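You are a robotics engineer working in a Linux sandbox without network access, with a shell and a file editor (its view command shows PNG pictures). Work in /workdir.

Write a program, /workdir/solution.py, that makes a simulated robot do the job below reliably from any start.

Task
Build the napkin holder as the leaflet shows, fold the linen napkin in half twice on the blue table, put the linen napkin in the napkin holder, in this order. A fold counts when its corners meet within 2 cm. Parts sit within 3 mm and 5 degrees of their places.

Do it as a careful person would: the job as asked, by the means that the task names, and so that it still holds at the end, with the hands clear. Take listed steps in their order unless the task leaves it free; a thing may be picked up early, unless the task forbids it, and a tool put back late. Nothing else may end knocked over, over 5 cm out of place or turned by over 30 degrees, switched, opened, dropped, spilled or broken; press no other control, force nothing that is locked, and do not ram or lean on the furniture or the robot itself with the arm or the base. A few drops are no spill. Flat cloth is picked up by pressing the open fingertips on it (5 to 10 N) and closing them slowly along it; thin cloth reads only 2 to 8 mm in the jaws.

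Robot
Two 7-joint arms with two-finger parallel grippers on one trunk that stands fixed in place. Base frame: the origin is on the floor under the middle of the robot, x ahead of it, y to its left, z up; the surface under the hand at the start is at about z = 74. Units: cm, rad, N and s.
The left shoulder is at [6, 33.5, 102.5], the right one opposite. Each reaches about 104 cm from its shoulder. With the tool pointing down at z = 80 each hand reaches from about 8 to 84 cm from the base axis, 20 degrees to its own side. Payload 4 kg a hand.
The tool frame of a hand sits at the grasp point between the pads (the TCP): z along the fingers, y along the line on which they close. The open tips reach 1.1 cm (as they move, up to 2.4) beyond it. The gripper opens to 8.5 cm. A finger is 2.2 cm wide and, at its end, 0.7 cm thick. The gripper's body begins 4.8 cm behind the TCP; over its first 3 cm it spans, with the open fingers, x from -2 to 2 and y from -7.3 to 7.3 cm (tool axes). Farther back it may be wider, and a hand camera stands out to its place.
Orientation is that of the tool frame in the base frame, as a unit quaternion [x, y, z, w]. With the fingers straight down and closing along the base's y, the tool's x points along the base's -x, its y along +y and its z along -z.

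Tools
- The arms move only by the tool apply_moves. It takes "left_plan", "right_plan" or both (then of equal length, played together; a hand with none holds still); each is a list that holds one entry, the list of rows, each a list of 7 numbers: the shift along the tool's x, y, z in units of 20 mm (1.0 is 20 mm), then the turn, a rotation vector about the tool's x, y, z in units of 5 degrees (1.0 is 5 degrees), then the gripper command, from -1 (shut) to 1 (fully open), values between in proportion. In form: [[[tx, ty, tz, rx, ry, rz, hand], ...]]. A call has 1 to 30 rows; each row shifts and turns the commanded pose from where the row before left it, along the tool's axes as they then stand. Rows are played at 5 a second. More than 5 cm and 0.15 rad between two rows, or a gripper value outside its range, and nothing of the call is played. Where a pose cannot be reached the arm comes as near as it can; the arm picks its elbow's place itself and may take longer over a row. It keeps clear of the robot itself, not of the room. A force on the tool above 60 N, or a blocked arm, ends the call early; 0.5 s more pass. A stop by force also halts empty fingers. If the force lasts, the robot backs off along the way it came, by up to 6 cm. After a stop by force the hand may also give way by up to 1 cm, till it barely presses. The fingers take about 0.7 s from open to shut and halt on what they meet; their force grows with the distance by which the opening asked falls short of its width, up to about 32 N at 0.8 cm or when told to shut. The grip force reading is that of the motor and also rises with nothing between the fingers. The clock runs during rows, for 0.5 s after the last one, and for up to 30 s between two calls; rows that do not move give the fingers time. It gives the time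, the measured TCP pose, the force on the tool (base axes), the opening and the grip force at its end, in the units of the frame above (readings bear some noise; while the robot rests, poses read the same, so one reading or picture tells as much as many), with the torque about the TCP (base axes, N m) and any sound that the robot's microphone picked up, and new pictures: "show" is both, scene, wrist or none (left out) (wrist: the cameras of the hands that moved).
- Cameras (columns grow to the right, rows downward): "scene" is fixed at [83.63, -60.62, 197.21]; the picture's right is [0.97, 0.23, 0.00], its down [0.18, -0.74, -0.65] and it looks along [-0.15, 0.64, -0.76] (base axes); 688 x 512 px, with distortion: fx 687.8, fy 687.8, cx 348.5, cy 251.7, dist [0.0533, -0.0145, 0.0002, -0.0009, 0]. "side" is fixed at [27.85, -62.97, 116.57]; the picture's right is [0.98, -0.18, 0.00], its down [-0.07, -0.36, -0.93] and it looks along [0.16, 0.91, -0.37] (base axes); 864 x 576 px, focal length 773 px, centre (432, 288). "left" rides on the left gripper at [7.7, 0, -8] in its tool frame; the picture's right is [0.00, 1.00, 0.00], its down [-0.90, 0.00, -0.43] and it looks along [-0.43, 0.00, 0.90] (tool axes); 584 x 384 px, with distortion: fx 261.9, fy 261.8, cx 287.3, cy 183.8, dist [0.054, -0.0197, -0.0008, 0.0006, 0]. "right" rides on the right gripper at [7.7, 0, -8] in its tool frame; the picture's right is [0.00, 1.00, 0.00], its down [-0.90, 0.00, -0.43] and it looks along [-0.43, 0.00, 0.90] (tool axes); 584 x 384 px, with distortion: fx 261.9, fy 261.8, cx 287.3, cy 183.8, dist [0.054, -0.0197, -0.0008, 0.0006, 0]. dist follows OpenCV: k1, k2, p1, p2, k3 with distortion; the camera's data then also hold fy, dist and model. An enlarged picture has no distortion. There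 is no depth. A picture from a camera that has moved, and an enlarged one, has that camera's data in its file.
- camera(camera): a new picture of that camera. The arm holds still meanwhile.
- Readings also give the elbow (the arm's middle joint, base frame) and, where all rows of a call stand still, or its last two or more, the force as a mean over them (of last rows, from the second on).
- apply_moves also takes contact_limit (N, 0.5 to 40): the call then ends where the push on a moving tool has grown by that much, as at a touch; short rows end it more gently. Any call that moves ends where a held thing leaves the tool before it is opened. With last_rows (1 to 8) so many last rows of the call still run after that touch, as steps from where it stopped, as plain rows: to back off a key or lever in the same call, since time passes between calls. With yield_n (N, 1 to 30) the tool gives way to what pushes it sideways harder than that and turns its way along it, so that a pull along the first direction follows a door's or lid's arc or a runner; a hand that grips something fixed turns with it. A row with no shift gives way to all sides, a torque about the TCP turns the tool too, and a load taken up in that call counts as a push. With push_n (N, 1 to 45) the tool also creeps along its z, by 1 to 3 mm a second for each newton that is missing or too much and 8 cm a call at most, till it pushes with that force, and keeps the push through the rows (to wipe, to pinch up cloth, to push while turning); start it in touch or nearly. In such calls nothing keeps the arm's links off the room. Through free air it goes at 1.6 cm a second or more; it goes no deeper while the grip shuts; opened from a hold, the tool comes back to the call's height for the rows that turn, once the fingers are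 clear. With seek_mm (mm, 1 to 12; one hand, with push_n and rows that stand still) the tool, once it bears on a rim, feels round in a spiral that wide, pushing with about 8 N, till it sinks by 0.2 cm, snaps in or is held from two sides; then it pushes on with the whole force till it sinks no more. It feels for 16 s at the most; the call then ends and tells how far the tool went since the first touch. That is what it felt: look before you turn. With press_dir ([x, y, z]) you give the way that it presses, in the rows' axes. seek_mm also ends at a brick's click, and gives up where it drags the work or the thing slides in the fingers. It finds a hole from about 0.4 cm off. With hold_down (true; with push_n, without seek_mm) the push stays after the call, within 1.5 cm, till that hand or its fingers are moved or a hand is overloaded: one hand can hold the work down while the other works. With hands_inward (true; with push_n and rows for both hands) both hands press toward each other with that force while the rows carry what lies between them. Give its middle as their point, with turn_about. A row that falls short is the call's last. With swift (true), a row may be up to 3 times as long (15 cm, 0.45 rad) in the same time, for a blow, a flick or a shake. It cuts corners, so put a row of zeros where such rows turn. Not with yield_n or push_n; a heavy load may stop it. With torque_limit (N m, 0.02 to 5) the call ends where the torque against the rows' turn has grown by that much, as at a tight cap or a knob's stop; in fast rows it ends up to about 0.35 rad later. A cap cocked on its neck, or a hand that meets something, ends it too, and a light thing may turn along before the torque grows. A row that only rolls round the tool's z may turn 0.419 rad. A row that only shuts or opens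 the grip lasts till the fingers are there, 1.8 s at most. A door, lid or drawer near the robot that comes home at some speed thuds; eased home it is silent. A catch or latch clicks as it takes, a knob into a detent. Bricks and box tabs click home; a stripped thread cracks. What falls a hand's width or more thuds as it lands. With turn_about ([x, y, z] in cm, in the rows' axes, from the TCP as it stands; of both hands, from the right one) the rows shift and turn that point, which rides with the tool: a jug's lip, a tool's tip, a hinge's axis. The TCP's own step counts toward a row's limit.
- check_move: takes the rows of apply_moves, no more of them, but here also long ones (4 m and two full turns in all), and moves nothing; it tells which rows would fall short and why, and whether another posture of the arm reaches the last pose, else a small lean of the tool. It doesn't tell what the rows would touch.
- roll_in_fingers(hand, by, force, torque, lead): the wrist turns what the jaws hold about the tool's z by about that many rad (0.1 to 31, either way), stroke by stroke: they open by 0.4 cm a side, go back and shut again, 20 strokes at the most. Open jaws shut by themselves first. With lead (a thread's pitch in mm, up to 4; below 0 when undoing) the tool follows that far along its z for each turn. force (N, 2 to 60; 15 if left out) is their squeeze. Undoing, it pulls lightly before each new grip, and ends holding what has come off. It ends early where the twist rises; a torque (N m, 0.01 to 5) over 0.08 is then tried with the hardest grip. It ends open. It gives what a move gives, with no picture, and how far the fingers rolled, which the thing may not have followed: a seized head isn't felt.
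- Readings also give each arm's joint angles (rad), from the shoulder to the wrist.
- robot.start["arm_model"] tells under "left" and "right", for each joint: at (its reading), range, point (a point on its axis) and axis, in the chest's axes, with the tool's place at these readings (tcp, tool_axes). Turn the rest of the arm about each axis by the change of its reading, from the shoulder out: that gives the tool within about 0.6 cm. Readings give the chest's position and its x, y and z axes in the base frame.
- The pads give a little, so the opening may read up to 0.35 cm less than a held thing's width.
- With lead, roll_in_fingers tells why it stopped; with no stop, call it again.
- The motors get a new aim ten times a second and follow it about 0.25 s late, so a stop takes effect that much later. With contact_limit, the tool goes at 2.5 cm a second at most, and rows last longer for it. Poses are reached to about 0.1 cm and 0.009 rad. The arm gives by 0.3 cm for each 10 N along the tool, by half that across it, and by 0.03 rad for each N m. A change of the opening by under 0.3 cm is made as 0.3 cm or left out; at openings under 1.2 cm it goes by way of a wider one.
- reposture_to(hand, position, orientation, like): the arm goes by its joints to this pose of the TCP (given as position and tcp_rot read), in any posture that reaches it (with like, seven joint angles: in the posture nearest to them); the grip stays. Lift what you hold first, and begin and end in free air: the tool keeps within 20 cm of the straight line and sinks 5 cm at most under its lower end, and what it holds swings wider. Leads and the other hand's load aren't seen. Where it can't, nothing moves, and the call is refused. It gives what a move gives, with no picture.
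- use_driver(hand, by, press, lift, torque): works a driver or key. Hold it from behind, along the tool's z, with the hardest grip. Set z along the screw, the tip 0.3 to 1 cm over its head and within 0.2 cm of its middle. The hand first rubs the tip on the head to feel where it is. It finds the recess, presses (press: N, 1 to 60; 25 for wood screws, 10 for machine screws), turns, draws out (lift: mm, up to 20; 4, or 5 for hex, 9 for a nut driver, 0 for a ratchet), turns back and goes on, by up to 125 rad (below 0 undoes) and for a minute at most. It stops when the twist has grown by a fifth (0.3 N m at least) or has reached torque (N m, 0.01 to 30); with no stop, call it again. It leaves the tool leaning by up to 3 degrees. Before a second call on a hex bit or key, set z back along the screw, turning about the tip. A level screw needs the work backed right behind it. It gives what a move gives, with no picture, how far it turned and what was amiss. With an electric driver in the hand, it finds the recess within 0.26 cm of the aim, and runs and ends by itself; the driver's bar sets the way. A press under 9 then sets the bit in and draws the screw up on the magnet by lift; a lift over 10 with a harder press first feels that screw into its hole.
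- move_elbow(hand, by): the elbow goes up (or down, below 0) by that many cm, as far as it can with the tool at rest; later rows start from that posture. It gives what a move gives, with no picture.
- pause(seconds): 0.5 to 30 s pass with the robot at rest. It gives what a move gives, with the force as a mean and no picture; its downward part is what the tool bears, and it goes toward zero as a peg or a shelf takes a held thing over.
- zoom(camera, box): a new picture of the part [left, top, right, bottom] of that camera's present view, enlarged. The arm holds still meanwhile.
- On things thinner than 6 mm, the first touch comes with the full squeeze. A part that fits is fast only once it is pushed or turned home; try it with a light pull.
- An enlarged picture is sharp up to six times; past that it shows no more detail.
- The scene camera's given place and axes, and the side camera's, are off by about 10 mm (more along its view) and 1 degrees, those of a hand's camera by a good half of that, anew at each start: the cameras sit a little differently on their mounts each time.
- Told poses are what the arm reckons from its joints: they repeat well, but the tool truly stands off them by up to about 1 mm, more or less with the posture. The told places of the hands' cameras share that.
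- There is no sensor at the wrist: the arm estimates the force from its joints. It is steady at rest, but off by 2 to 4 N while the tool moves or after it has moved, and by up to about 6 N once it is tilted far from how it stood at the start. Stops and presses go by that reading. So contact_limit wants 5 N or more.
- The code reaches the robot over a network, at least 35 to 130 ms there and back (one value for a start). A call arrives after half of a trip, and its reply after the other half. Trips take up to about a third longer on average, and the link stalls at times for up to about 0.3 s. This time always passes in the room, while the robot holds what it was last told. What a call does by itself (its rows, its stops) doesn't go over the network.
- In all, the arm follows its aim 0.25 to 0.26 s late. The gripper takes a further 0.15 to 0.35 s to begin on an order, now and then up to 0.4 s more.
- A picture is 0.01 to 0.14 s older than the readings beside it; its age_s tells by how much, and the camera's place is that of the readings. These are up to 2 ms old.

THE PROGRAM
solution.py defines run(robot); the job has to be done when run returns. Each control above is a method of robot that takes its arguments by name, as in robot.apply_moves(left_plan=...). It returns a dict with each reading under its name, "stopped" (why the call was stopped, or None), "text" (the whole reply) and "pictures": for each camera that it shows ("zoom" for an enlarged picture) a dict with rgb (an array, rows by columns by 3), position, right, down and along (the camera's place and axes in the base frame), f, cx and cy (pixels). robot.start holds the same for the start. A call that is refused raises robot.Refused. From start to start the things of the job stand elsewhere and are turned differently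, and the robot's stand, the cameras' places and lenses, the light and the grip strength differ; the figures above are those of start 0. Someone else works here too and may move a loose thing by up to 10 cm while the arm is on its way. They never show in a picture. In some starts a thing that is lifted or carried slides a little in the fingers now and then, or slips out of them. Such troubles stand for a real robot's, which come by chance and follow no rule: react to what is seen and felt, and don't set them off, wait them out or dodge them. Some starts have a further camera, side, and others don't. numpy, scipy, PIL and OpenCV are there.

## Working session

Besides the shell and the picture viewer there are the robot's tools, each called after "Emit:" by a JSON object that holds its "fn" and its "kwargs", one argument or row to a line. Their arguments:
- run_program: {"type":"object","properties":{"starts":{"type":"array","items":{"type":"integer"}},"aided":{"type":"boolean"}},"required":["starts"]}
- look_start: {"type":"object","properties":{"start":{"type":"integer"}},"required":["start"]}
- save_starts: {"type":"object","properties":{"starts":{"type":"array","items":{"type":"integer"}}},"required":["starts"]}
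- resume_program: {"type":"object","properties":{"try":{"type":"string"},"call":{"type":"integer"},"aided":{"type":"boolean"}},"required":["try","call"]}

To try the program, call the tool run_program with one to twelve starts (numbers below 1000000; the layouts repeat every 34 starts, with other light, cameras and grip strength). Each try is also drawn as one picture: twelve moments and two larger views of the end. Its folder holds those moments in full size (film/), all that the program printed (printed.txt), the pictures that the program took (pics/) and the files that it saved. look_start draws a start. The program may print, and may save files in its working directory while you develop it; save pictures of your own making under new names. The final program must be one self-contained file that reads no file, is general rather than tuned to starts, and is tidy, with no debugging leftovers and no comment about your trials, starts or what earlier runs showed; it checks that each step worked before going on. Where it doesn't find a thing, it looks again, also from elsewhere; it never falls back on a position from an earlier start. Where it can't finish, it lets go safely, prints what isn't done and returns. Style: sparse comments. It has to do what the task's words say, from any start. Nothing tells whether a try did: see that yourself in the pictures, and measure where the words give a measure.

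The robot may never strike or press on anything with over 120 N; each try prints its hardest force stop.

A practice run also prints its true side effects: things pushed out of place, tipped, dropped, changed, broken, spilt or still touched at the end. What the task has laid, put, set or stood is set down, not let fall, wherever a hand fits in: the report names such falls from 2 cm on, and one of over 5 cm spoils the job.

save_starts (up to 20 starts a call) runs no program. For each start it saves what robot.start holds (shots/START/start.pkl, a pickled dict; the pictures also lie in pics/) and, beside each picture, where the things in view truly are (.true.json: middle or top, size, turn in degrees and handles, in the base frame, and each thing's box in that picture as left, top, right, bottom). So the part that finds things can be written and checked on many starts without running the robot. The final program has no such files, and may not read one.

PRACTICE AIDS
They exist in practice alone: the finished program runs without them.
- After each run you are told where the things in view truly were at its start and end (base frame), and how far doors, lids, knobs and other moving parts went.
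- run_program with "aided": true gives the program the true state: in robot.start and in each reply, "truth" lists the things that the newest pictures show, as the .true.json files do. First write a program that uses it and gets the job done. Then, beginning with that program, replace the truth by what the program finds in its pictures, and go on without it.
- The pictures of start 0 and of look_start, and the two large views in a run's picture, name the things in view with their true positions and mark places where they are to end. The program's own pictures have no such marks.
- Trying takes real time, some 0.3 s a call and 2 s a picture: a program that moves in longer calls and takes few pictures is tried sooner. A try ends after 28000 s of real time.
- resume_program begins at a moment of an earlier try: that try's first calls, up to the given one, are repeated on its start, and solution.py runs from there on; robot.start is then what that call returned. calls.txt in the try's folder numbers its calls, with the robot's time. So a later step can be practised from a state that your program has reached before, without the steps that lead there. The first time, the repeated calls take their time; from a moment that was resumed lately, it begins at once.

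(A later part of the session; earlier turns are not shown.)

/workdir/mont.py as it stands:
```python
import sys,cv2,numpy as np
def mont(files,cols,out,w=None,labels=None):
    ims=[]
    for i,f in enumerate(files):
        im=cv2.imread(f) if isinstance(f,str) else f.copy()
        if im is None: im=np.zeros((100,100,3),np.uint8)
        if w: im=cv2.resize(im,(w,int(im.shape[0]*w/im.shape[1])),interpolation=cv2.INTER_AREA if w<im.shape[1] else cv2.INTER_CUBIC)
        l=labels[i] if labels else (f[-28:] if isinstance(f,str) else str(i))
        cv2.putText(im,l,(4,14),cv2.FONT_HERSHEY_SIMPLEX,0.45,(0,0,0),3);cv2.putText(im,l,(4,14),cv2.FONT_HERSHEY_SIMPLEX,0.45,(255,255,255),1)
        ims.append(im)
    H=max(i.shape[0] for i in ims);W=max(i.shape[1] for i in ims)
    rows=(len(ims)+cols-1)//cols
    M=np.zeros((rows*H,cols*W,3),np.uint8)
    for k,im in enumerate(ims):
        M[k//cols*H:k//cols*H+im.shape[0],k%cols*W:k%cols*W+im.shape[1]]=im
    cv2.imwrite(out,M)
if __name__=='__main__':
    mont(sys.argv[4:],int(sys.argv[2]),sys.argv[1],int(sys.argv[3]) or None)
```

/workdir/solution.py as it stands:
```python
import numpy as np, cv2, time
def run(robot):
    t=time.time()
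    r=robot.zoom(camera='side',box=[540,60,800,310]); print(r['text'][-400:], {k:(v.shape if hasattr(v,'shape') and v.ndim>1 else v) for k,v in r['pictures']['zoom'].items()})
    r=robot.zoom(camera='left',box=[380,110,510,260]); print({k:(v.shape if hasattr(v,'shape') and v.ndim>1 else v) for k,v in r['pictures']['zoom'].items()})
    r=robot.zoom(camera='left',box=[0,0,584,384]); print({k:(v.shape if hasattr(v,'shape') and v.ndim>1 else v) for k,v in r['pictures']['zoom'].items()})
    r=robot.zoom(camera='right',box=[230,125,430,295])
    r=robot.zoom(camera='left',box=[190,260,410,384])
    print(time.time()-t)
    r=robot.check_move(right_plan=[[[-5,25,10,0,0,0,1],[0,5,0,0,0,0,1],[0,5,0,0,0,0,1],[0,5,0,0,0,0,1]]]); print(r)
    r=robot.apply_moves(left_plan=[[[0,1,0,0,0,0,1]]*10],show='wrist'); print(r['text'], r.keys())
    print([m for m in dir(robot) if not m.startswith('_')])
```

View /workdir/v/a.jpg

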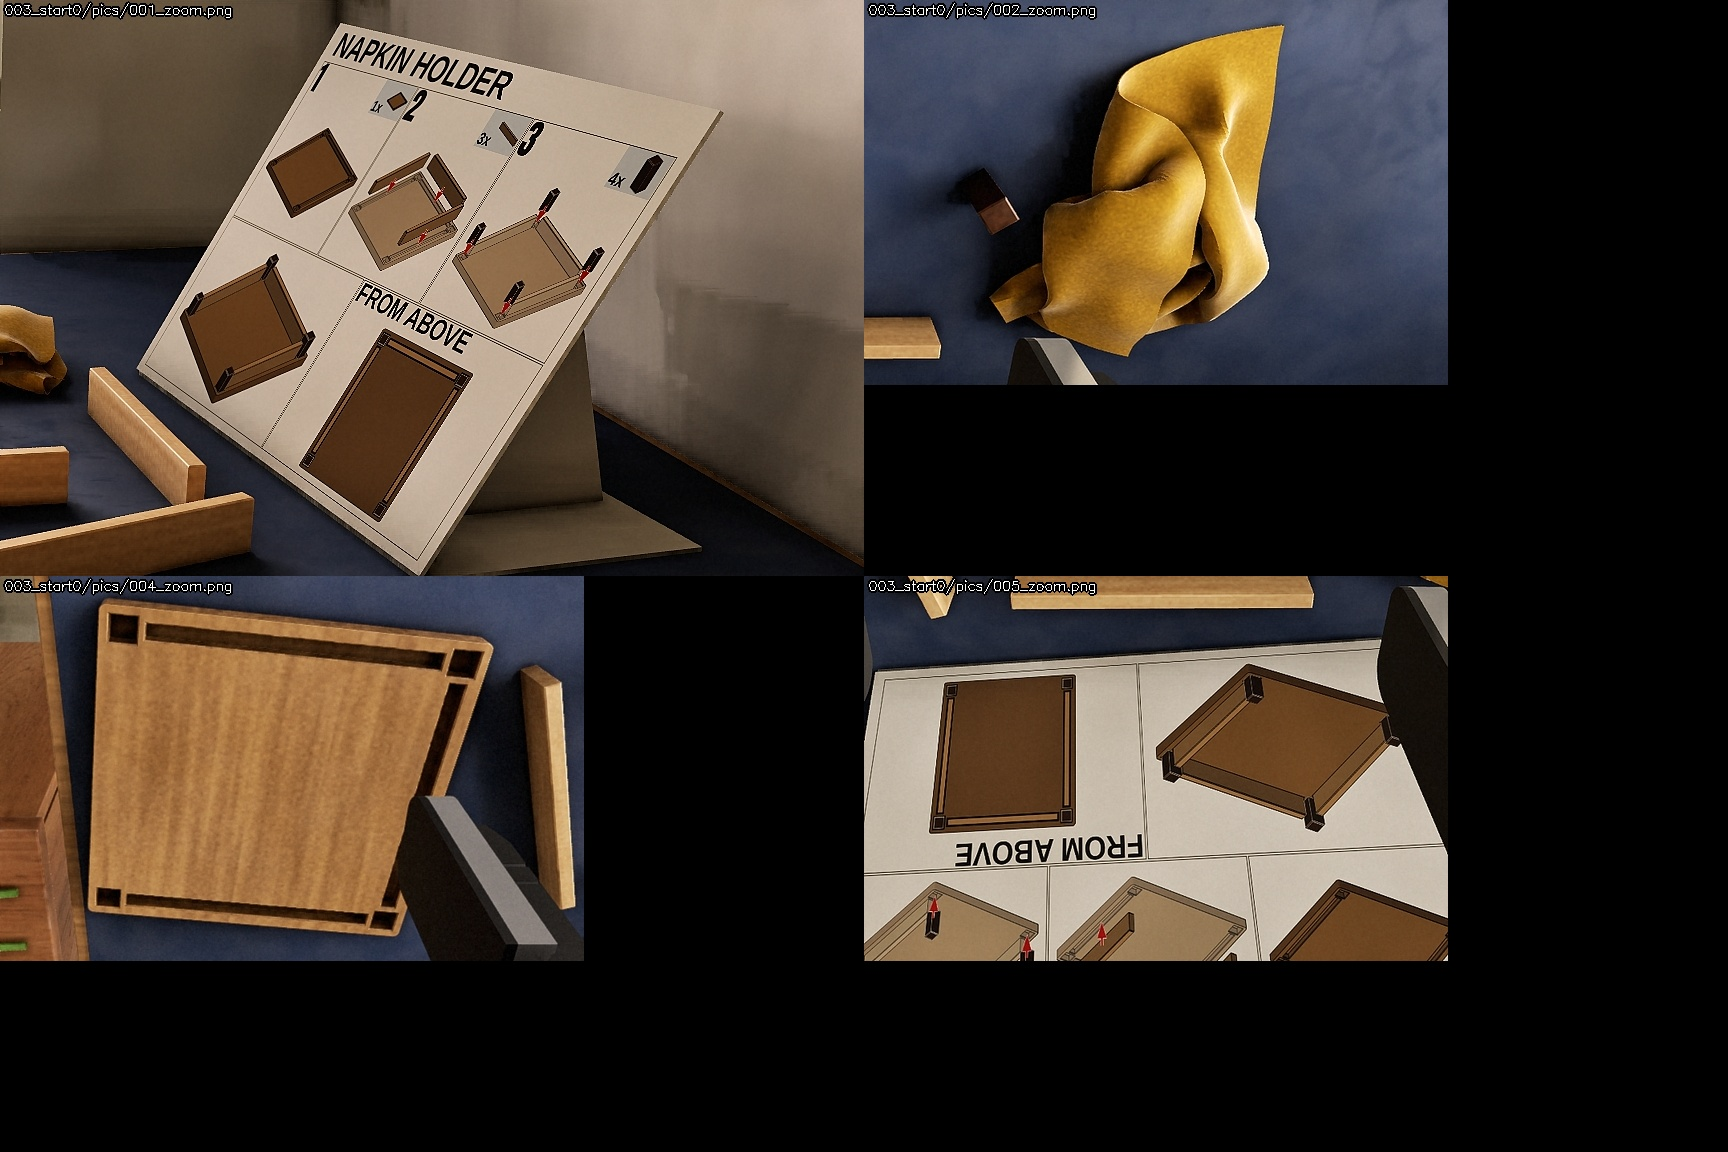

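```bash
cd /workdir; mkdir -p src; cat > src/base.py <<'E'
import math
import time

import cv2
import numpy as np
from scipy import ndimage, optimize
from scipy.spatial.transform import Rotation as Rot

UP = np.array([0.0, 0.0, 1.0])


def unit(v):
    v = np.asarray(v, float)
    return v / (np.linalg.norm(v) + 1e-12)


def dist(a, b):
    return float(np.linalg.norm(np.asarray(a, float) - np.asarray(b, float)))


def wrap(a, period=2 * math.pi):
    return (a + period / 2) % period - period / 2


def heading(a):
    return np.array([math.cos(a), math.sin(a)])


def angle_of(v):
    return math.atan2(v[1], v[0])


def perp(v):
    return np.array([-v[1], v[0]])


def at(xy, z):
    return np.array([xy[0], xy[1], z], float)


def turn(axis, a):
    return Rot.from_rotvec(unit(axis) * a).as_matrix()


def rotvec(R):
    return Rot.from_matrix(R).as_rotvec()


def down(yaw=0.0, lean=0.0):
    """Fingers down, turned by yaw; lean swings the tips away from the camera's side."""
    return turn(UP, yaw) @ turn([0, 1, 0], -lean) @ np.diag([-1.0, 1.0, -1.0])


def tip_reach(width):
    """How far the fingertips stand beyond the TCP at this opening."""
    return math.sqrt(5.715 ** 2 - (width / 2 - 0.49) ** 2) - 3.25


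class Arm:
    def __init__(self, rig, name):
        self.rig, self.name = rig, name
        self.width = 8.5

    def read(self, key):
        return self.rig.last[f"{self.name}_{key}"]

    p = property(lambda self: np.array(self.read("position"), float))
    R = property(lambda self: Rot.from_quat(self.read("tcp_rot")).as_matrix())
    q = property(lambda self: np.array(self.read("joint angles"), float))
    force = property(lambda self: np.array(self.read("ft_force"), float))
    opening = property(lambda self: float(self.read("gripper_width")))

    def rows(self, poses):
        p, R, out = self.p, self.R, []
        for pn, Rn, w in poses:
            out.append([*map(float, R.T @ (pn - p) / 2), *map(float, rotvec(R.T @ Rn) / math.radians(5)),
                        float(np.clip(w / 4.25 - 1, -1, 1))])
            p, R = pn, Rn
        return out

    def line(self, goals, step=4.0, spin=0.14):
        """Poses along straight legs through the goals (position, axes)."""
        p, R, out = self.p, self.R, []
        for pn, Rn in goals:
            pn, Rn = (p if pn is None else np.asarray(pn, float)), (R if Rn is None else Rn)
            rv = rotvec(R.T @ Rn)
            n = max(1, math.ceil(dist(p, pn) / step), math.ceil(np.linalg.norm(rv) / spin))
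            out += [(p + (pn - p) * k / n, R @ Rot.from_rotvec(rv * k / n).as_matrix(), self.width) for k in range(1, n + 1)]
            p, R = pn, Rn
        return out

    def go(self, p=None, R=None, width=None, step=4.0, spin=0.14, **kw):
        if width is not None:
            self.width = width
        return self.rig.play({self: self.line([(p, R)], step, spin)}, **kw)

    def via(self, goals, step=4.0, spin=0.14, **kw):
        return self.rig.play({self: self.line(goals, step, spin)}, **kw)

    def grip(self, width, rows=1, **kw):
        widths = np.linspace(self.width, width, rows + 1)[1:]
        return self.rig.play({self: [(self.p, self.R, w) for w in widths]}, **kw)


class Rig:
    def __init__(self, robot):
        self.robot = robot
        self.last = dict(robot.start)
        self.left, self.right = Arm(self, "left"), Arm(self, "right")

    def call(self, name, **kw):
        reply = getattr(self.robot, name)(**kw)
        self.last.update(reply)
        return reply

    def play(self, paths, **kw):
        """Plays pose lists for one or both arms; gives the reason for a stop, if any."""
        n = max(map(len, paths.values()))
        paths = {a: ps + [ps[-1]] * (n - len(ps)) for a, ps in paths.items()}
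        size = math.ceil(n / math.ceil(n / 30))
        for k in range(0, n, size):
            plans = {f"{a.name}_plan": [a.rows(ps[k:k + size])] for a, ps in paths.items()}
            reply = self.call("apply_moves", **plans, **kw)
            for a, ps in paths.items():
                a.width = ps[k:k + size][-1][2]
            if reply["stopped"]:
                return reply["stopped"]
        return None
E
cat > src/dbg.py <<'E'

def truth(rig, name):
    return [t for t in rig.last.get('truth', []) if t['name'] == name]
def nap(rig):
    t = truth(rig, 'linen napkin')
    return t[0] if t else None
def st(rig, tag, arms='L'):
    o = f"[{rig.last['t']:.1f}s {time.time()-T0:.0f}r] {tag}"
    for a in (rig.left, rig.right):
        if a.name[0].upper() in arms:
            o += f" {a.name[0].upper()} p={a.p} F={a.force} w={a.opening} gf={a.read('grip_force')}"
    n = nap(rig)
    if n: o += f" nap={n['own_corners']} open={n['lies_open']} top={n['top_z']}"
    if rig.last.get('stopped'): o += f" STOP {rig.last['stopped']}"
    print(o)
T0 = time.time()
np.set_printoptions(precision=2, suppress=True, linewidth=200)
E
cat > exp.py <<'E'
def run(robot):
    rig = Rig(robot); L = rig.left; Rt = rig.right
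    n = nap(rig); c = np.array(n['own_corners'][3]); m = np.array(n['centre'])
    d = unit((m - c)[:2])
    g = c[:2] + d * 2.0
    R = down(angle_of(d))
    L.go(at(g, 84), R, width=3.5); st(rig, 'above')
    L.go(at(g, 77.3), R); st(rig, 'near')
    L.go(at(g, 75), R, step=0.3, contact_limit=6, show='wrist'); st(rig, 'touch')
    L.grip(0, rows=8, push_n=7, show='wrist'); st(rig, 'pinch'); print(rig.last['text'].split('chest')[0][-300:])
    L.go(at(g, 90), R, show='both'); st(rig, 'lift')
    L.go(at(g, 105), R, show='both'); st(rig, 'lift')
    L.go(at(g, 125), R, show='both'); st(rig, 'lift')
    L.go([50, 30, 125], down(0), show='both'); st(rig, 'lift')
    rig.call('pause', seconds=2); rig.call('camera', camera='side'); st(rig, 'rest')
E
cat src/base.py src/dbg.py exp.py > solution.py
```

```text
(no output)
```

Emit:
{"fn": "run_program", "kwargs": {
  "starts": [0],
  "aided": true
}}

```text
start 0: the program ran to its end; ended at 25 s after 10 calls; force stops 0; side effects: linen napkin is still touched; picture: runs/004_start0/film.png
truly, at the start (base frame, cm): napkin holder middle [56.6, 6.3, 74.9], turned -6.0 degrees; corner post middle [38.2, 51.1, 76.4], turned 84.0 degrees; corner post middle [47.1, 35.6, 76.4], turned -125.0 degrees; corner post middle [53.5, 60.1, 76.4], turned 125.0 degrees; corner post middle [42.2, 47.5, 76.4], turned -111.0 degrees; side slat middle [56.8, 28.4, 75.8], turned -163.0 degrees; side slat middle [47.7, 41.4, 75.8], turned 179.0 degrees; side slat middle [65.4, 47.4, 75.8], turned -89.0 degrees; linen napkin middle [57.0, 71.2, 76.2], its own corners [[57.9, 68.5, 74.6], [64.5, 63.5, 74.9], [65.4, 71.6, 77.6], [42.3, 77.5, 74.2]], 24% lying open; blue table top [68.5, 49.0, 74.0], turned 180.0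 degrees; napkin holder top [56.6, 6.3, 75.8], turned -6.0 degrees
truly, at the end (base frame, cm): napkin holder middle [56.6, 6.3, 74.9], turned -6.0 degrees; corner post middle [38.2, 51.1, 76.4], turned 84.0 degrees; corner post middle [47.1, 35.6, 76.4], turned -125.0 degrees; corner post middle [53.5, 60.1, 76.4], turned 125.0 degrees; corner post middle [42.2, 47.5, 76.4], turned -111.0 degrees; side slat middle [56.8, 28.4, 75.8], turned -163.0 degrees; side slat middle [47.7, 41.4, 75.8], turned 179.0 degrees; side slat middle [65.4, 47.4, 75.8], turned -89.0 degrees; linen napkin middle [52.5, 30.2, 100.5], its own corners [[52.7, 29.4, 93.0], [58.3, 29.6, 78.5], [48.0, 25.4, 91.0], [48.5, 30.6, 121.6]], 12% lying open; blue table top [68.5, 49.0, 74.0], turned 180.0 degrees; napkin holder top [56.6, 6.3, 75.8], turned -6.0 degrees
[3.2s 2r] above L p=[44.1  76.75 83.98] F=[ 0.5 -2.5  2.6] w=3.49 gf=0.0 nap=[[57.9, 68.5, 74.6], [64.5, 63.5, 74.9], [65.4, 71.6, 77.6], [42.3, 77.5, 74.2]] open=0.24 top=79.9
[4.2s 2r] near L p=[44.18 76.74 77.4 ] F=[3.  0.  3.3] w=3.49 gf=0.0 nap=[[57.9, 68.5, 74.6], [64.5, 63.5, 74.9], [65.4, 71.6, 77.6], [42.3, 77.5, 74.2]] open=0.24 top=79.9
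[6.0s 5r] touch L p=[44.2  76.74 76.45] F=[ 0.2 -0.4  2.2] w=3.49 gf=0.4 nap=[[57.9, 68.5, 74.6], [64.5, 63.5, 74.9], [65.4, 71.6, 77.6], [42.3, 77.6, 74.1]] open=0.24 top=79.9 STOP stopped in row 6 (left hand): the force on the tool changed by as much as was asked; the commanded pose now lies on the row's line, as far along as the tool got
[13.5s 21r] pinch L p=[44.28 76.88 76.65] F=[ 1.9 -1.   7.2] w=0.21 gf=4.9 nap=[[57.9, 68.5, 74.6], [64.5, 63.5, 75.0], [65.3, 71.5, 77.8], [43.0, 78.3, 74.1]] open=0.23 top=79.9
]
right_mean force: [-1.05, 0.37, -1.68]
right_wrist_torque: [-0.11, -0.12, -0.04]
right_gripper_width: 8.53
right_grip_force: 0.0
right_joint angles: [0.864, 0.356, 0.082, 1.321, -0.03, 1.466, 2.358]
right_elbow: [16.0, -22.1, 141.91]
left joints allow a turn about the tool's z of: [5.585, -1.745]

[14.9s 26r] lift L p=[44.03 76.54 89.67] F=[ 3.8 -0.4  1.9] w=0.21 gf=4.8 nap=[[58.0, 68.7, 74.6], [64.5, 63.5, 75.2], [64.5, 71.0, 78.8], [42.8, 77.6, 86.4]] open=0.21 top=88.5
[16.5s 31r] lift L p=[ 44.13  76.67 104.96] F=[ 4.  -0.9  2. ] w=0.21 gf=4.6 nap=[[49.6, 74.9, 74.1], [58.6, 62.6, 74.1], [33.0, 71.3, 75.0], [43.0, 77.8, 101.6]] open=0.23 top=103.7
[18.7s 37r] lift L p=[ 44.07  76.61 115.95] F=[2.1 0.7 1.4] w=0.21 gf=3.8 nap=[[44.9, 75.3, 84.0], [55.6, 68.4, 74.1], [40.2, 73.2, 82.0], [42.9, 77.7, 112.6]] open=0.15 top=114.5
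[22.4s 44r] lift L p=[ 49.88  30.02 124.92] F=[ 1.4 -1.   2.1] w=0.21 gf=3.6 nap=[[52.7, 27.0, 93.2], [60.0, 28.4, 78.8], [47.8, 23.7, 91.3], [48.5, 30.6, 121.6]] open=0.14 top=123.5
[25.1s 48r] rest L p=[ 49.89  30.05 124.91] F=[ 1.4 -1.1  2. ] w=0.21 gf=4.1 nap=[[52.7, 29.4, 93.0], [58.3, 29.5, 78.5], [48.1, 25.3, 91.0], [48.5, 30.6, 121.6]] open=0.13 top=123.5
```

```bash
cd /workdir; ls runs; ls runs/*/pics | tail -40
```

```text
003_start0
004_start0
003_zoom.json
003_zoom.png
004_zoom.json
004_zoom.png
005_zoom.json
005_zoom.png
007_left.json
007_left.png

runs/004_start0/pics:
000_left.json
000_left.png
000_right.json
000_right.png
000_scene.json
000_scene.png
000_side.json
000_side.png
003_left.json
003_left.png
005_left.json
005_left.png
007_left.json
007_left.png
007_scene.json
007_scene.png
008_left.json
008_left.png
008_scene.json
008_scene.png
009_left.json
009_left.png
009_scene.json
009_scene.png
010_left.json
010_left.png
010_scene.json
010_scene.png
012_side.json
012_side.png
```

```bash
cd /workdir; P=runs/004_start0/pics; python3 mont.py v/a.jpg 3 560 $P/003_left.png $P/005_left.png $P/007_left.png $P/008_left.png $P/009_left.png $P/010_left.png $P/008_scene.png $P/010_scene.png $P/012_side.png
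```

```text
(no output)
```

View /workdir/v/a.jpg

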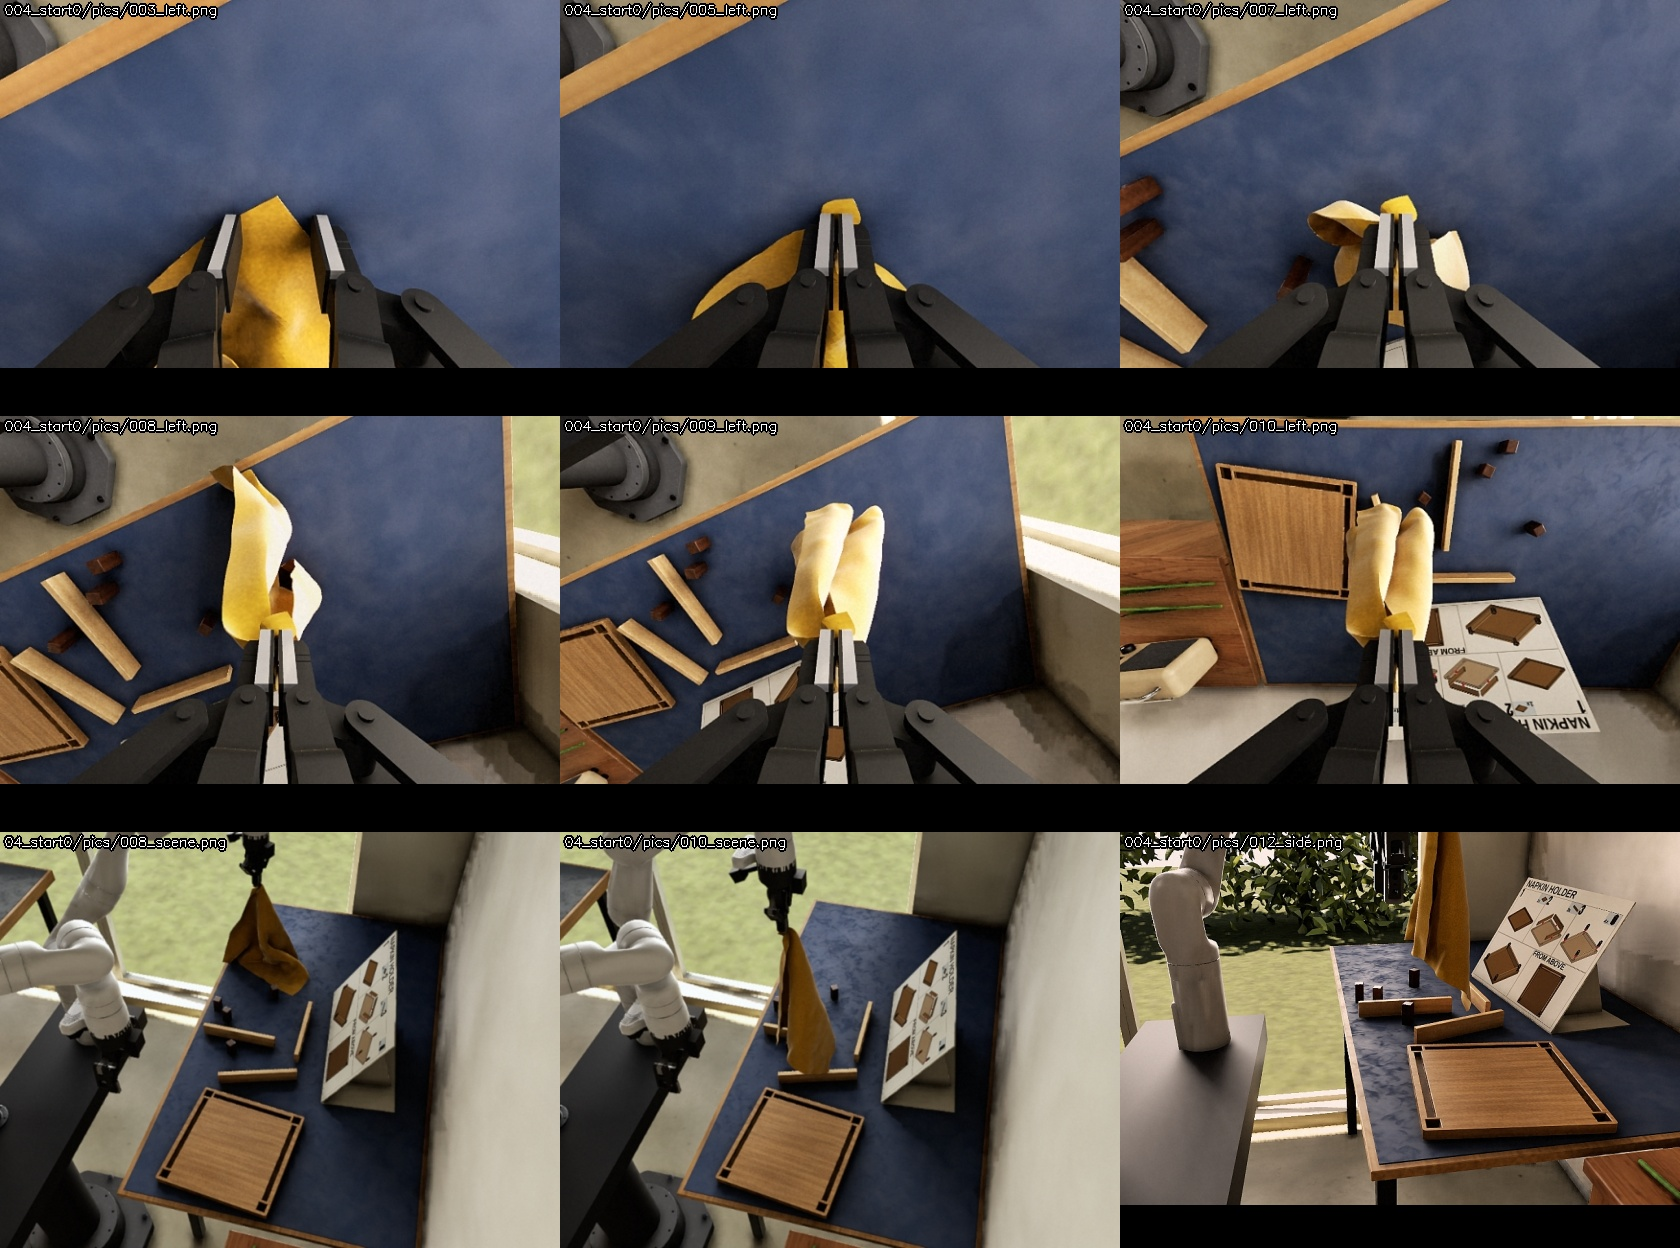

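```bash
cd /workdir; cat > tl.py <<'E'
import json,glob,pickle,numpy as np
def things(i):
    T={}
    for f in glob.glob(f'shots/{i}/pics/*.true.json'):
        for t in json.load(open(f))['things']:
            T[(t['name'],tuple(t.get('centre',t.get('top'))))]=t
    return list(T.values())
def start(i): return pickle.load(open(f'shots/{i}/start.pkl','rb'))
E
python3 - <<'E'
from tl import *
import cv2
def rect(t):
    a=np.radians(t['yaw']);u=np.array([np.cos(a),np.sin(a)]);v=np.array([-u[1],u[0]]);c=np.array(t['centre'][:2]);l,w=t['size'][0]/2,t['size'][1]/2
    P=[c+l*u+w*v,c-l*u+w*v,c-l*u-w*v,c+l*u-w*v]
    return np.concatenate([np.linspace(P[k],P[(k+1)%4],120) for k in range(4)])
from scipy.spatial.distance import cdist
for i in range(34):
    T=[t for t in things(i) if t['name'] in('corner post','side slat','napkin holder') and 'centre' in t]
    tab=[t for t in things(i) if t['name']=='blue table'][0]['top']
    R=[rect(t) for t in T]; g={}
    for a in range(len(T)):
        for b in range(a):
            k=''.join(sorted(T[a]['name'][0]+T[b]['name'][0])); g[k]=min(g.get(k,99),round(float(cdist(R[a],R[b]).min()),1))
    P=np.concatenate([r for r,t in zip(R,T) if t['name'][0]!='n']); H=[r for r,t in zip(R,T) if t['name'][0]=='n'][0]
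    print(i,{k:g[k] for k in sorted(g)},'parts x',(P[:,0].min()-tab[0]+34).round(1),(P[:,0].max()-tab[0]+34).round(1),'y',P[:,1].min().round(),P[:,1].max().round(),'holder ymax',H[:,1].max().round(),'edge',tab[0]-34)
E
```

```text
0 {'cc': 2.8, 'cn': 12.9, 'cs': 3.8, 'ns': 3.4, 'ss': 4.8} parts x 2.6 32.6 y 25.0 61.0 holder ymax 22.0 edge 34.5
1 {'cc': 11.6, 'cn': 5.3, 'cs': 4.9, 'ns': 6.1, 'ss': 2.8} parts x 7.0 38.5 y 34.0 70.0 holder ymax 30.0 edge 34.5
2 {'cc': 8.5, 'cn': 4.6, 'cs': 3.4, 'ns': 3.1, 'ss': 4.9} parts x 4.6 39.0 y 27.0 61.0 holder ymax 24.0 edge 34.5
3 {'cc': 4.0, 'cn': 5.4, 'cs': 2.6, 'ns': 5.9, 'ss': 1.9} parts x 4.9 32.2 y 32.0 63.0 holder ymax 29.0 edge 34.5
4 {'cc': 3.8, 'cn': 5.0, 'cs': 4.0, 'ns': 8.1, 'ss': 3.8} parts x 2.2 35.9 y 28.0 65.0 holder ymax 26.0 edge 34.5
5 {'cc': 2.7, 'cn': 12.1, 'cs': 3.2, 'ns': 3.9, 'ss': 3.5} parts x 2.8 32.8 y 35.0 65.0 holder ymax 32.0 edge 34.5
6 {'cc': 11.1, 'cn': 7.9, 'cs': 1.9, 'ns': 5.6, 'ss': 2.4} parts x 3.6 34.4 y 38.0 62.0 holder ymax 33.0 edge 34.5
7 {'cc': 4.9, 'cn': 10.1, 'cs': 5.0, 'ns': 5.2, 'ss': 3.1} parts x 0.2 26.6 y 33.0 70.0 holder ymax 29.0 edge 34.5
8 {'cc': 9.3, 'cn': 9.3, 'cs': 3.1, 'ns': 5.0, 'ss': 2.0} parts x 6.3 38.2 y 36.0 69.0 holder ymax 31.0 edge 29.5
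9 {'cc': 2.9, 'cn': 8.7, 'cs': 2.0, 'ns': 4.2, 'ss': 3.8} parts x 5.6 36.0 y 33.0 67.0 holder ymax 29.0 edge 34.5
10 {'cc': 6.2, 'cn': 5.0, 'cs': 4.6, 'ns': 10.1, 'ss': 3.6} parts x 3.6 29.0 y 32.0 68.0 holder ymax 27.0 edge 29.5
11 {'cc': 9.2, 'cn': 3.7, 'cs': 4.5, 'ns': 7.9, 'ss': 4.3} parts x 7.2 38.0 y 28.0 63.0 holder ymax 26.0 edge 34.5
12 {'cc': 3.1, 'cn': 6.8, 'cs': 2.0, 'ns': 9.5, 'ss': 2.6} parts x -0.4 38.5 y 35.0 70.0 holder ymax 29.0 edge 29.5
13 {'cc': 3.8, 'cn': 4.2, 'cs': 3.2, 'ns': 2.4, 'ss': 1.8} parts x 6.0 32.5 y 35.0 71.0 holder ymax 33.0 edge 34.5
14 {'cc': 7.4, 'cn': 13.4, 'cs': 1.5, 'ns': 4.8, 'ss': 3.1} parts x 8.1 35.7 y 32.0 67.0 holder ymax 29.0 edge 29.5
15 {'cc': 2.7, 'cn': 12.9, 'cs': 2.5, 'ns': 3.5, 'ss': 5.4} parts x 1.2 34.3 y 37.0 66.0 holder ymax 34.0 edge 34.5
16 {'cc': 4.4, 'cn': 8.0, 'cs': 3.6, 'ns': 8.8, 'ss': 3.6} parts x 2.6 32.8 y 29.0 62.0 holder ymax 27.0 edge 29.5
17 {'cc': 8.1, 'cn': 7.3, 'cs': 3.0, 'ns': 10.6, 'ss': 3.5} parts x 6.7 35.9 y 35.0 71.0 holder ymax 30.0 edge 29.5
18 {'cc': 2.0, 'cn': 13.8, 'cs': 3.4, 'ns': 2.3, 'ss': 6.0} parts x 2.1 32.2 y 31.0 68.0 holder ymax 30.0 edge 34.5
19 {'cc': 2.1, 'cn': 7.1, 'cs': 2.2, 'ns': 8.2, 'ss': 4.7} parts x 12.0 38.1 y 33.0 67.0 holder ymax 31.0 edge 29.5
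20 {'cc': 3.8, 'cn': 9.4, 'cs': 7.7, 'ns': 3.7, 'ss': 3.6} parts x 2.4 36.4 y 28.0 54.0 holder ymax 25.0 edge 34.5
21 {'cc': 6.3, 'cn': 7.1, 'cs': 3.3, 'ns': 2.9, 'ss': 3.6} parts x 3.6 39.8 y 29.0 60.0 holder ymax 27.0 edge 34.5
22 {'cc': 7.1, 'cn': 4.4, 'cs': 6.5, 'ns': 1.7, 'ss': 6.5} parts x 2.3 36.2 y 31.0 63.0 holder ymax 29.0 edge 34.5
23 {'cc': 9.4, 'cn': 8.9, 'cs': 1.6, 'ns': 7.5, 'ss': 6.9} parts x 2.5 34.4 y 34.0 63.0 holder ymax 30.0 edge 34.5
24 {'cc': 7.8, 'cn': 9.9, 'cs': 2.4, 'ns': 4.3, 'ss': 2.8} parts x 4.4 38.8 y 33.0 64.0 holder ymax 29.0 edge 34.5
25 {'cc': 3.9, 'cn': 27.2, 'cs': 7.2, 'ns': 7.0, 'ss': 3.9} parts x 2.0 37.2 y 29.0 64.0 holder ymax 22.0 edge 34.5
26 {'cc': 2.4, 'cn': 14.8, 'cs': 2.8, 'ns': 6.1, 'ss': 4.0} parts x 2.9 39.1 y 29.0 55.0 holder ymax 25.0 edge 34.5
27 {'cc': 4.4, 'cn': 7.7, 'cs': 1.8, 'ns': 12.5, 'ss': 2.1} parts x 4.6 35.6 y 35.0 71.0 holder ymax 32.0 edge 24.5
28 {'cc': 2.9, 'cn': 5.3, 'cs': 1.8, 'ns': 11.7, 'ss': 4.7} parts x 0.8 32.5 y 22.0 68.0 holder ymax 18.0 edge 34.5
29 {'cc': 3.9, 'cn': 5.1, 'cs': 3.9, 'ns': 2.3, 'ss': 2.9} parts x 6.6 35.6 y 33.0 58.0 holder ymax 31.0 edge 29.5
30 {'cc': 4.0, 'cn': 5.3, 'cs': 3.8, 'ns': 3.4, 'ss': 7.4} parts x 3.1 35.0 y 34.0 72.0 holder ymax 31.0 edge 34.5
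31 {'cc': 6.2, 'cn': 8.3, 'cs': 1.9, 'ns': 7.9, 'ss': 6.5} parts x 2.9 35.7 y 41.0 71.0 holder ymax 34.0 edge 24.5
32 {'cc': 3.7, 'cn': 14.2, 'cs': 4.0, 'ns': 7.0, 'ss': 5.0} parts x 0.7 37.9 y 32.0 66.0 holder ymax 26.0 edge 34.5
33 {'cc': 7.8, 'cn': 9.2, 'cs': 4.2, 'ns': 5.8, 'ss': 3.3} parts x 4.1 35.5 y 26.0 60.0 holder ymax 21.0 edge 34.5
```

```bash
cd /workdir; cat > exp.py <<'E'
import pickle
def run(robot):
    rig = Rig(robot); L = rig.left; Rt = rig.right
    Rt.go([30,-30,105]); st(rig,'park','R')
    h = truth(rig,'napkin holder')[0]; c = np.array(h['centre']); a = math.radians(h['yaw'])
    u = heading(a); v = perp(u)
    P=[]
    def shot(box=None):
        r = rig.call('zoom', camera='left', box=box) if box else rig.call('camera', camera='left')
        P.append((list(r['pictures'].values())[0], L.p, L.R, L.opening))
    L.go(at(c[:2]+[-14,0], 100), down(a)); shot(); st(rig,'over')
    for s,t in ((-1,1),(1,1)):
        L.go(at(c[:2]+u*12*s+v*12*t+u*3.5, 81), down(a), width=8.5); shot(); shot([190,80,390,212])
    L.go(at(c[:2]+u*12+v*12, 81), down(a), width=0); shot(); shot([190,150,390,282])
    L.go(at(c[:2]+[-14,0], 100), down(a),width=8.5)
    for yaw,lean,z in ((0.6,0,95),(-0.6,0,95),(1.5,0,95),(0,-0.3,90),(-1.5,0,95),(2.5,0,95)):
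        L.go(at(c[:2]-heading(yaw)*10, z), down(yaw,lean)); shot(); st(rig,'view'); print(L.q, rig.last["left joints allow a turn about the tool's z of"])
    pickle.dump(P, open('views.pkl','wb'))
E
cat src/base.py src/dbg.py exp.py > solution.py
```

```text
(no output)
```

Emit:
{"fn": "run_program", "kwargs": {
  "starts": [0],
  "aided": true
}}

```text
start 0: the program ran to its end; ended at 29 s after 25 calls; force stops 0; side effects: none; picture: runs/005_start0/film.png
truly, at the start (base frame, cm): napkin holder middle [56.6, 6.3, 74.9], turned -6.0 degrees; corner post middle [38.2, 51.1, 76.4], turned 84.0 degrees; corner post middle [47.1, 35.6, 76.4], turned -125.0 degrees; corner post middle [53.5, 60.1, 76.4], turned 125.0 degrees; corner post middle [42.2, 47.5, 76.4], turned -111.0 degrees; side slat middle [56.8, 28.4, 75.8], turned -163.0 degrees; side slat middle [47.7, 41.4, 75.8], turned 179.0 degrees; side slat middle [65.4, 47.4, 75.8], turned -89.0 degrees; linen napkin middle [57.0, 71.2, 76.2], its own corners [[57.9, 68.5, 74.6], [64.5, 63.5, 74.9], [65.4, 71.6, 77.6], [42.3, 77.5, 74.2]], 24% lying open; blue table top [68.5, 49.0, 74.0], turned 180.0 degrees; napkin holder top [56.6, 6.3, 75.8], turned -6.0 degrees
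truly, at the end (base frame, cm): napkin holder middle [56.6, 6.3, 74.9], turned -6.0 degrees; corner post middle [38.2, 51.1, 76.4], turned 84.0 degrees; corner post middle [47.1, 35.6, 76.4], turned -125.0 degrees; corner post middle [53.5, 60.1, 76.4], turned 125.0 degrees; corner post middle [42.2, 47.5, 76.4], turned -111.0 degrees; side slat middle [56.8, 28.4, 75.8], turned -163.0 degrees; side slat middle [47.7, 41.4, 75.8], turned 179.0 degrees; side slat middle [65.4, 47.4, 75.8], turned -89.0 degrees; linen napkin middle [57.0, 71.2, 76.2], its own corners [[57.9, 68.5, 74.6], [64.5, 63.5, 74.9], [65.4, 71.6, 77.6], [42.3, 77.5, 74.2]], 24% lying open; blue table top [68.5, 49.0, 74.0], turned 180.0 degrees; napkin holder top [56.6, 6.3, 75.8], turned -6.0 degrees; radio middle [88.8, -32.9, 83.6], turned -83.0 degrees
[2.4s 1r] park R p=[ 30.05 -30.02 104.93] F=[ 0.6  3.4 -0.9] w=8.53 gf=0.0 nap=[[57.9, 68.5, 74.6], [64.5, 63.5, 74.9], [65.4, 71.6, 77.6], [42.3, 77.5, 74.2]] open=0.24 top=79.9
[5.5s 4r] over L p=[42.56  6.26 99.96] F=[0.5 0.1 1. ] w=8.53 gf=0.2 nap=[[57.9, 68.5, 74.6], [64.5, 63.5, 74.9], [65.4, 71.6, 77.6], [42.3, 77.5, 74.2]] open=0.24 top=79.9
[15.8s 14r] view L p=[45.47  3.54 97.4 ] F=[1.4 0.5 1.5] w=8.53 gf=0.0 nap=[[57.9, 68.5, 74.6], [64.5, 63.5, 74.9], [65.4, 71.6, 77.6], [42.3, 77.5, 74.2]] open=0.24 top=79.9
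[ 1.28  1.27  2.04  1.47 -1.28  2.05 -3.06] [6.283, 0.0]
[17.9s 16r] view L p=[48.39 11.85 95.09] F=[ 1.3 -0.6  2.2] w=8.53 gf=0.0 nap=[[57.9, 68.5, 74.6], [64.5, 63.5, 74.9], [65.4, 71.6, 77.6], [42.3, 77.5, 74.2]] open=0.24 top=79.9
[ 1.22  1.01  1.66  1.59 -1.01  1.64 -2.12] [6.283, -1.047]
[20.4s 19r] view L p=[51.45  5.68 94.98] F=[ 3.  -0.2  1.8] w=8.53 gf=0.0 nap=[[57.9, 68.5, 74.6], [64.5, 63.5, 74.9], [65.4, 71.6, 77.6], [42.3, 77.5, 74.2]] open=0.24 top=79.9
[ 1.14  1.33  2.03  1.38 -1.41  2.05 -3.06] [6.283, 0.0]
[21.8s 20r] view L p=[46.54  6.28 90.12] F=[1.8 0.3 0.6] w=8.53 gf=0.0 nap=[[57.9, 68.5, 74.6], [64.5, 63.5, 74.9], [65.4, 71.6, 77.6], [42.3, 77.5, 74.2]] open=0.24 top=79.9
[ 1.08  1.27  1.7   1.32 -1.21  2.05 -2.83] [6.283, -0.175]
[24.8s 23r] view L p=[55.95 16.34 94.95] F=[ 0.9 -1.   0.8] w=8.53 gf=0.2 nap=[[57.9, 68.5, 74.6], [64.5, 63.5, 74.9], [65.4, 71.6, 77.6], [42.3, 77.5, 74.2]] open=0.24 top=79.9
[ 0.94  0.86  1.28  1.39 -0.82  1.47 -1.34] [5.76, -1.92]
[29.1s 25r] view L p=[64.58  0.27 94.91] F=[1.4 0.2 2.4] w=8.53 gf=0.1 nap=[[57.9, 68.5, 74.6], [64.5, 63.5, 74.9], [65.4, 71.6, 77.6], [42.3, 77.5, 74.2]] open=0.24 top=79.9
[ 0.68  1.04  0.74  0.55 -0.63  1.67  0.32] [2.793, -3.491]
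```

```bash
cd /workdir; ls runs/005*; P=runs/005_start0/pics; python3 mont.py v/a.jpg 3 0 $(ls $P/*.png | grep -v 000_)
```

```text
calls.txt
film
film.png
pics
printed.txt
solution.py
views.pkl
```

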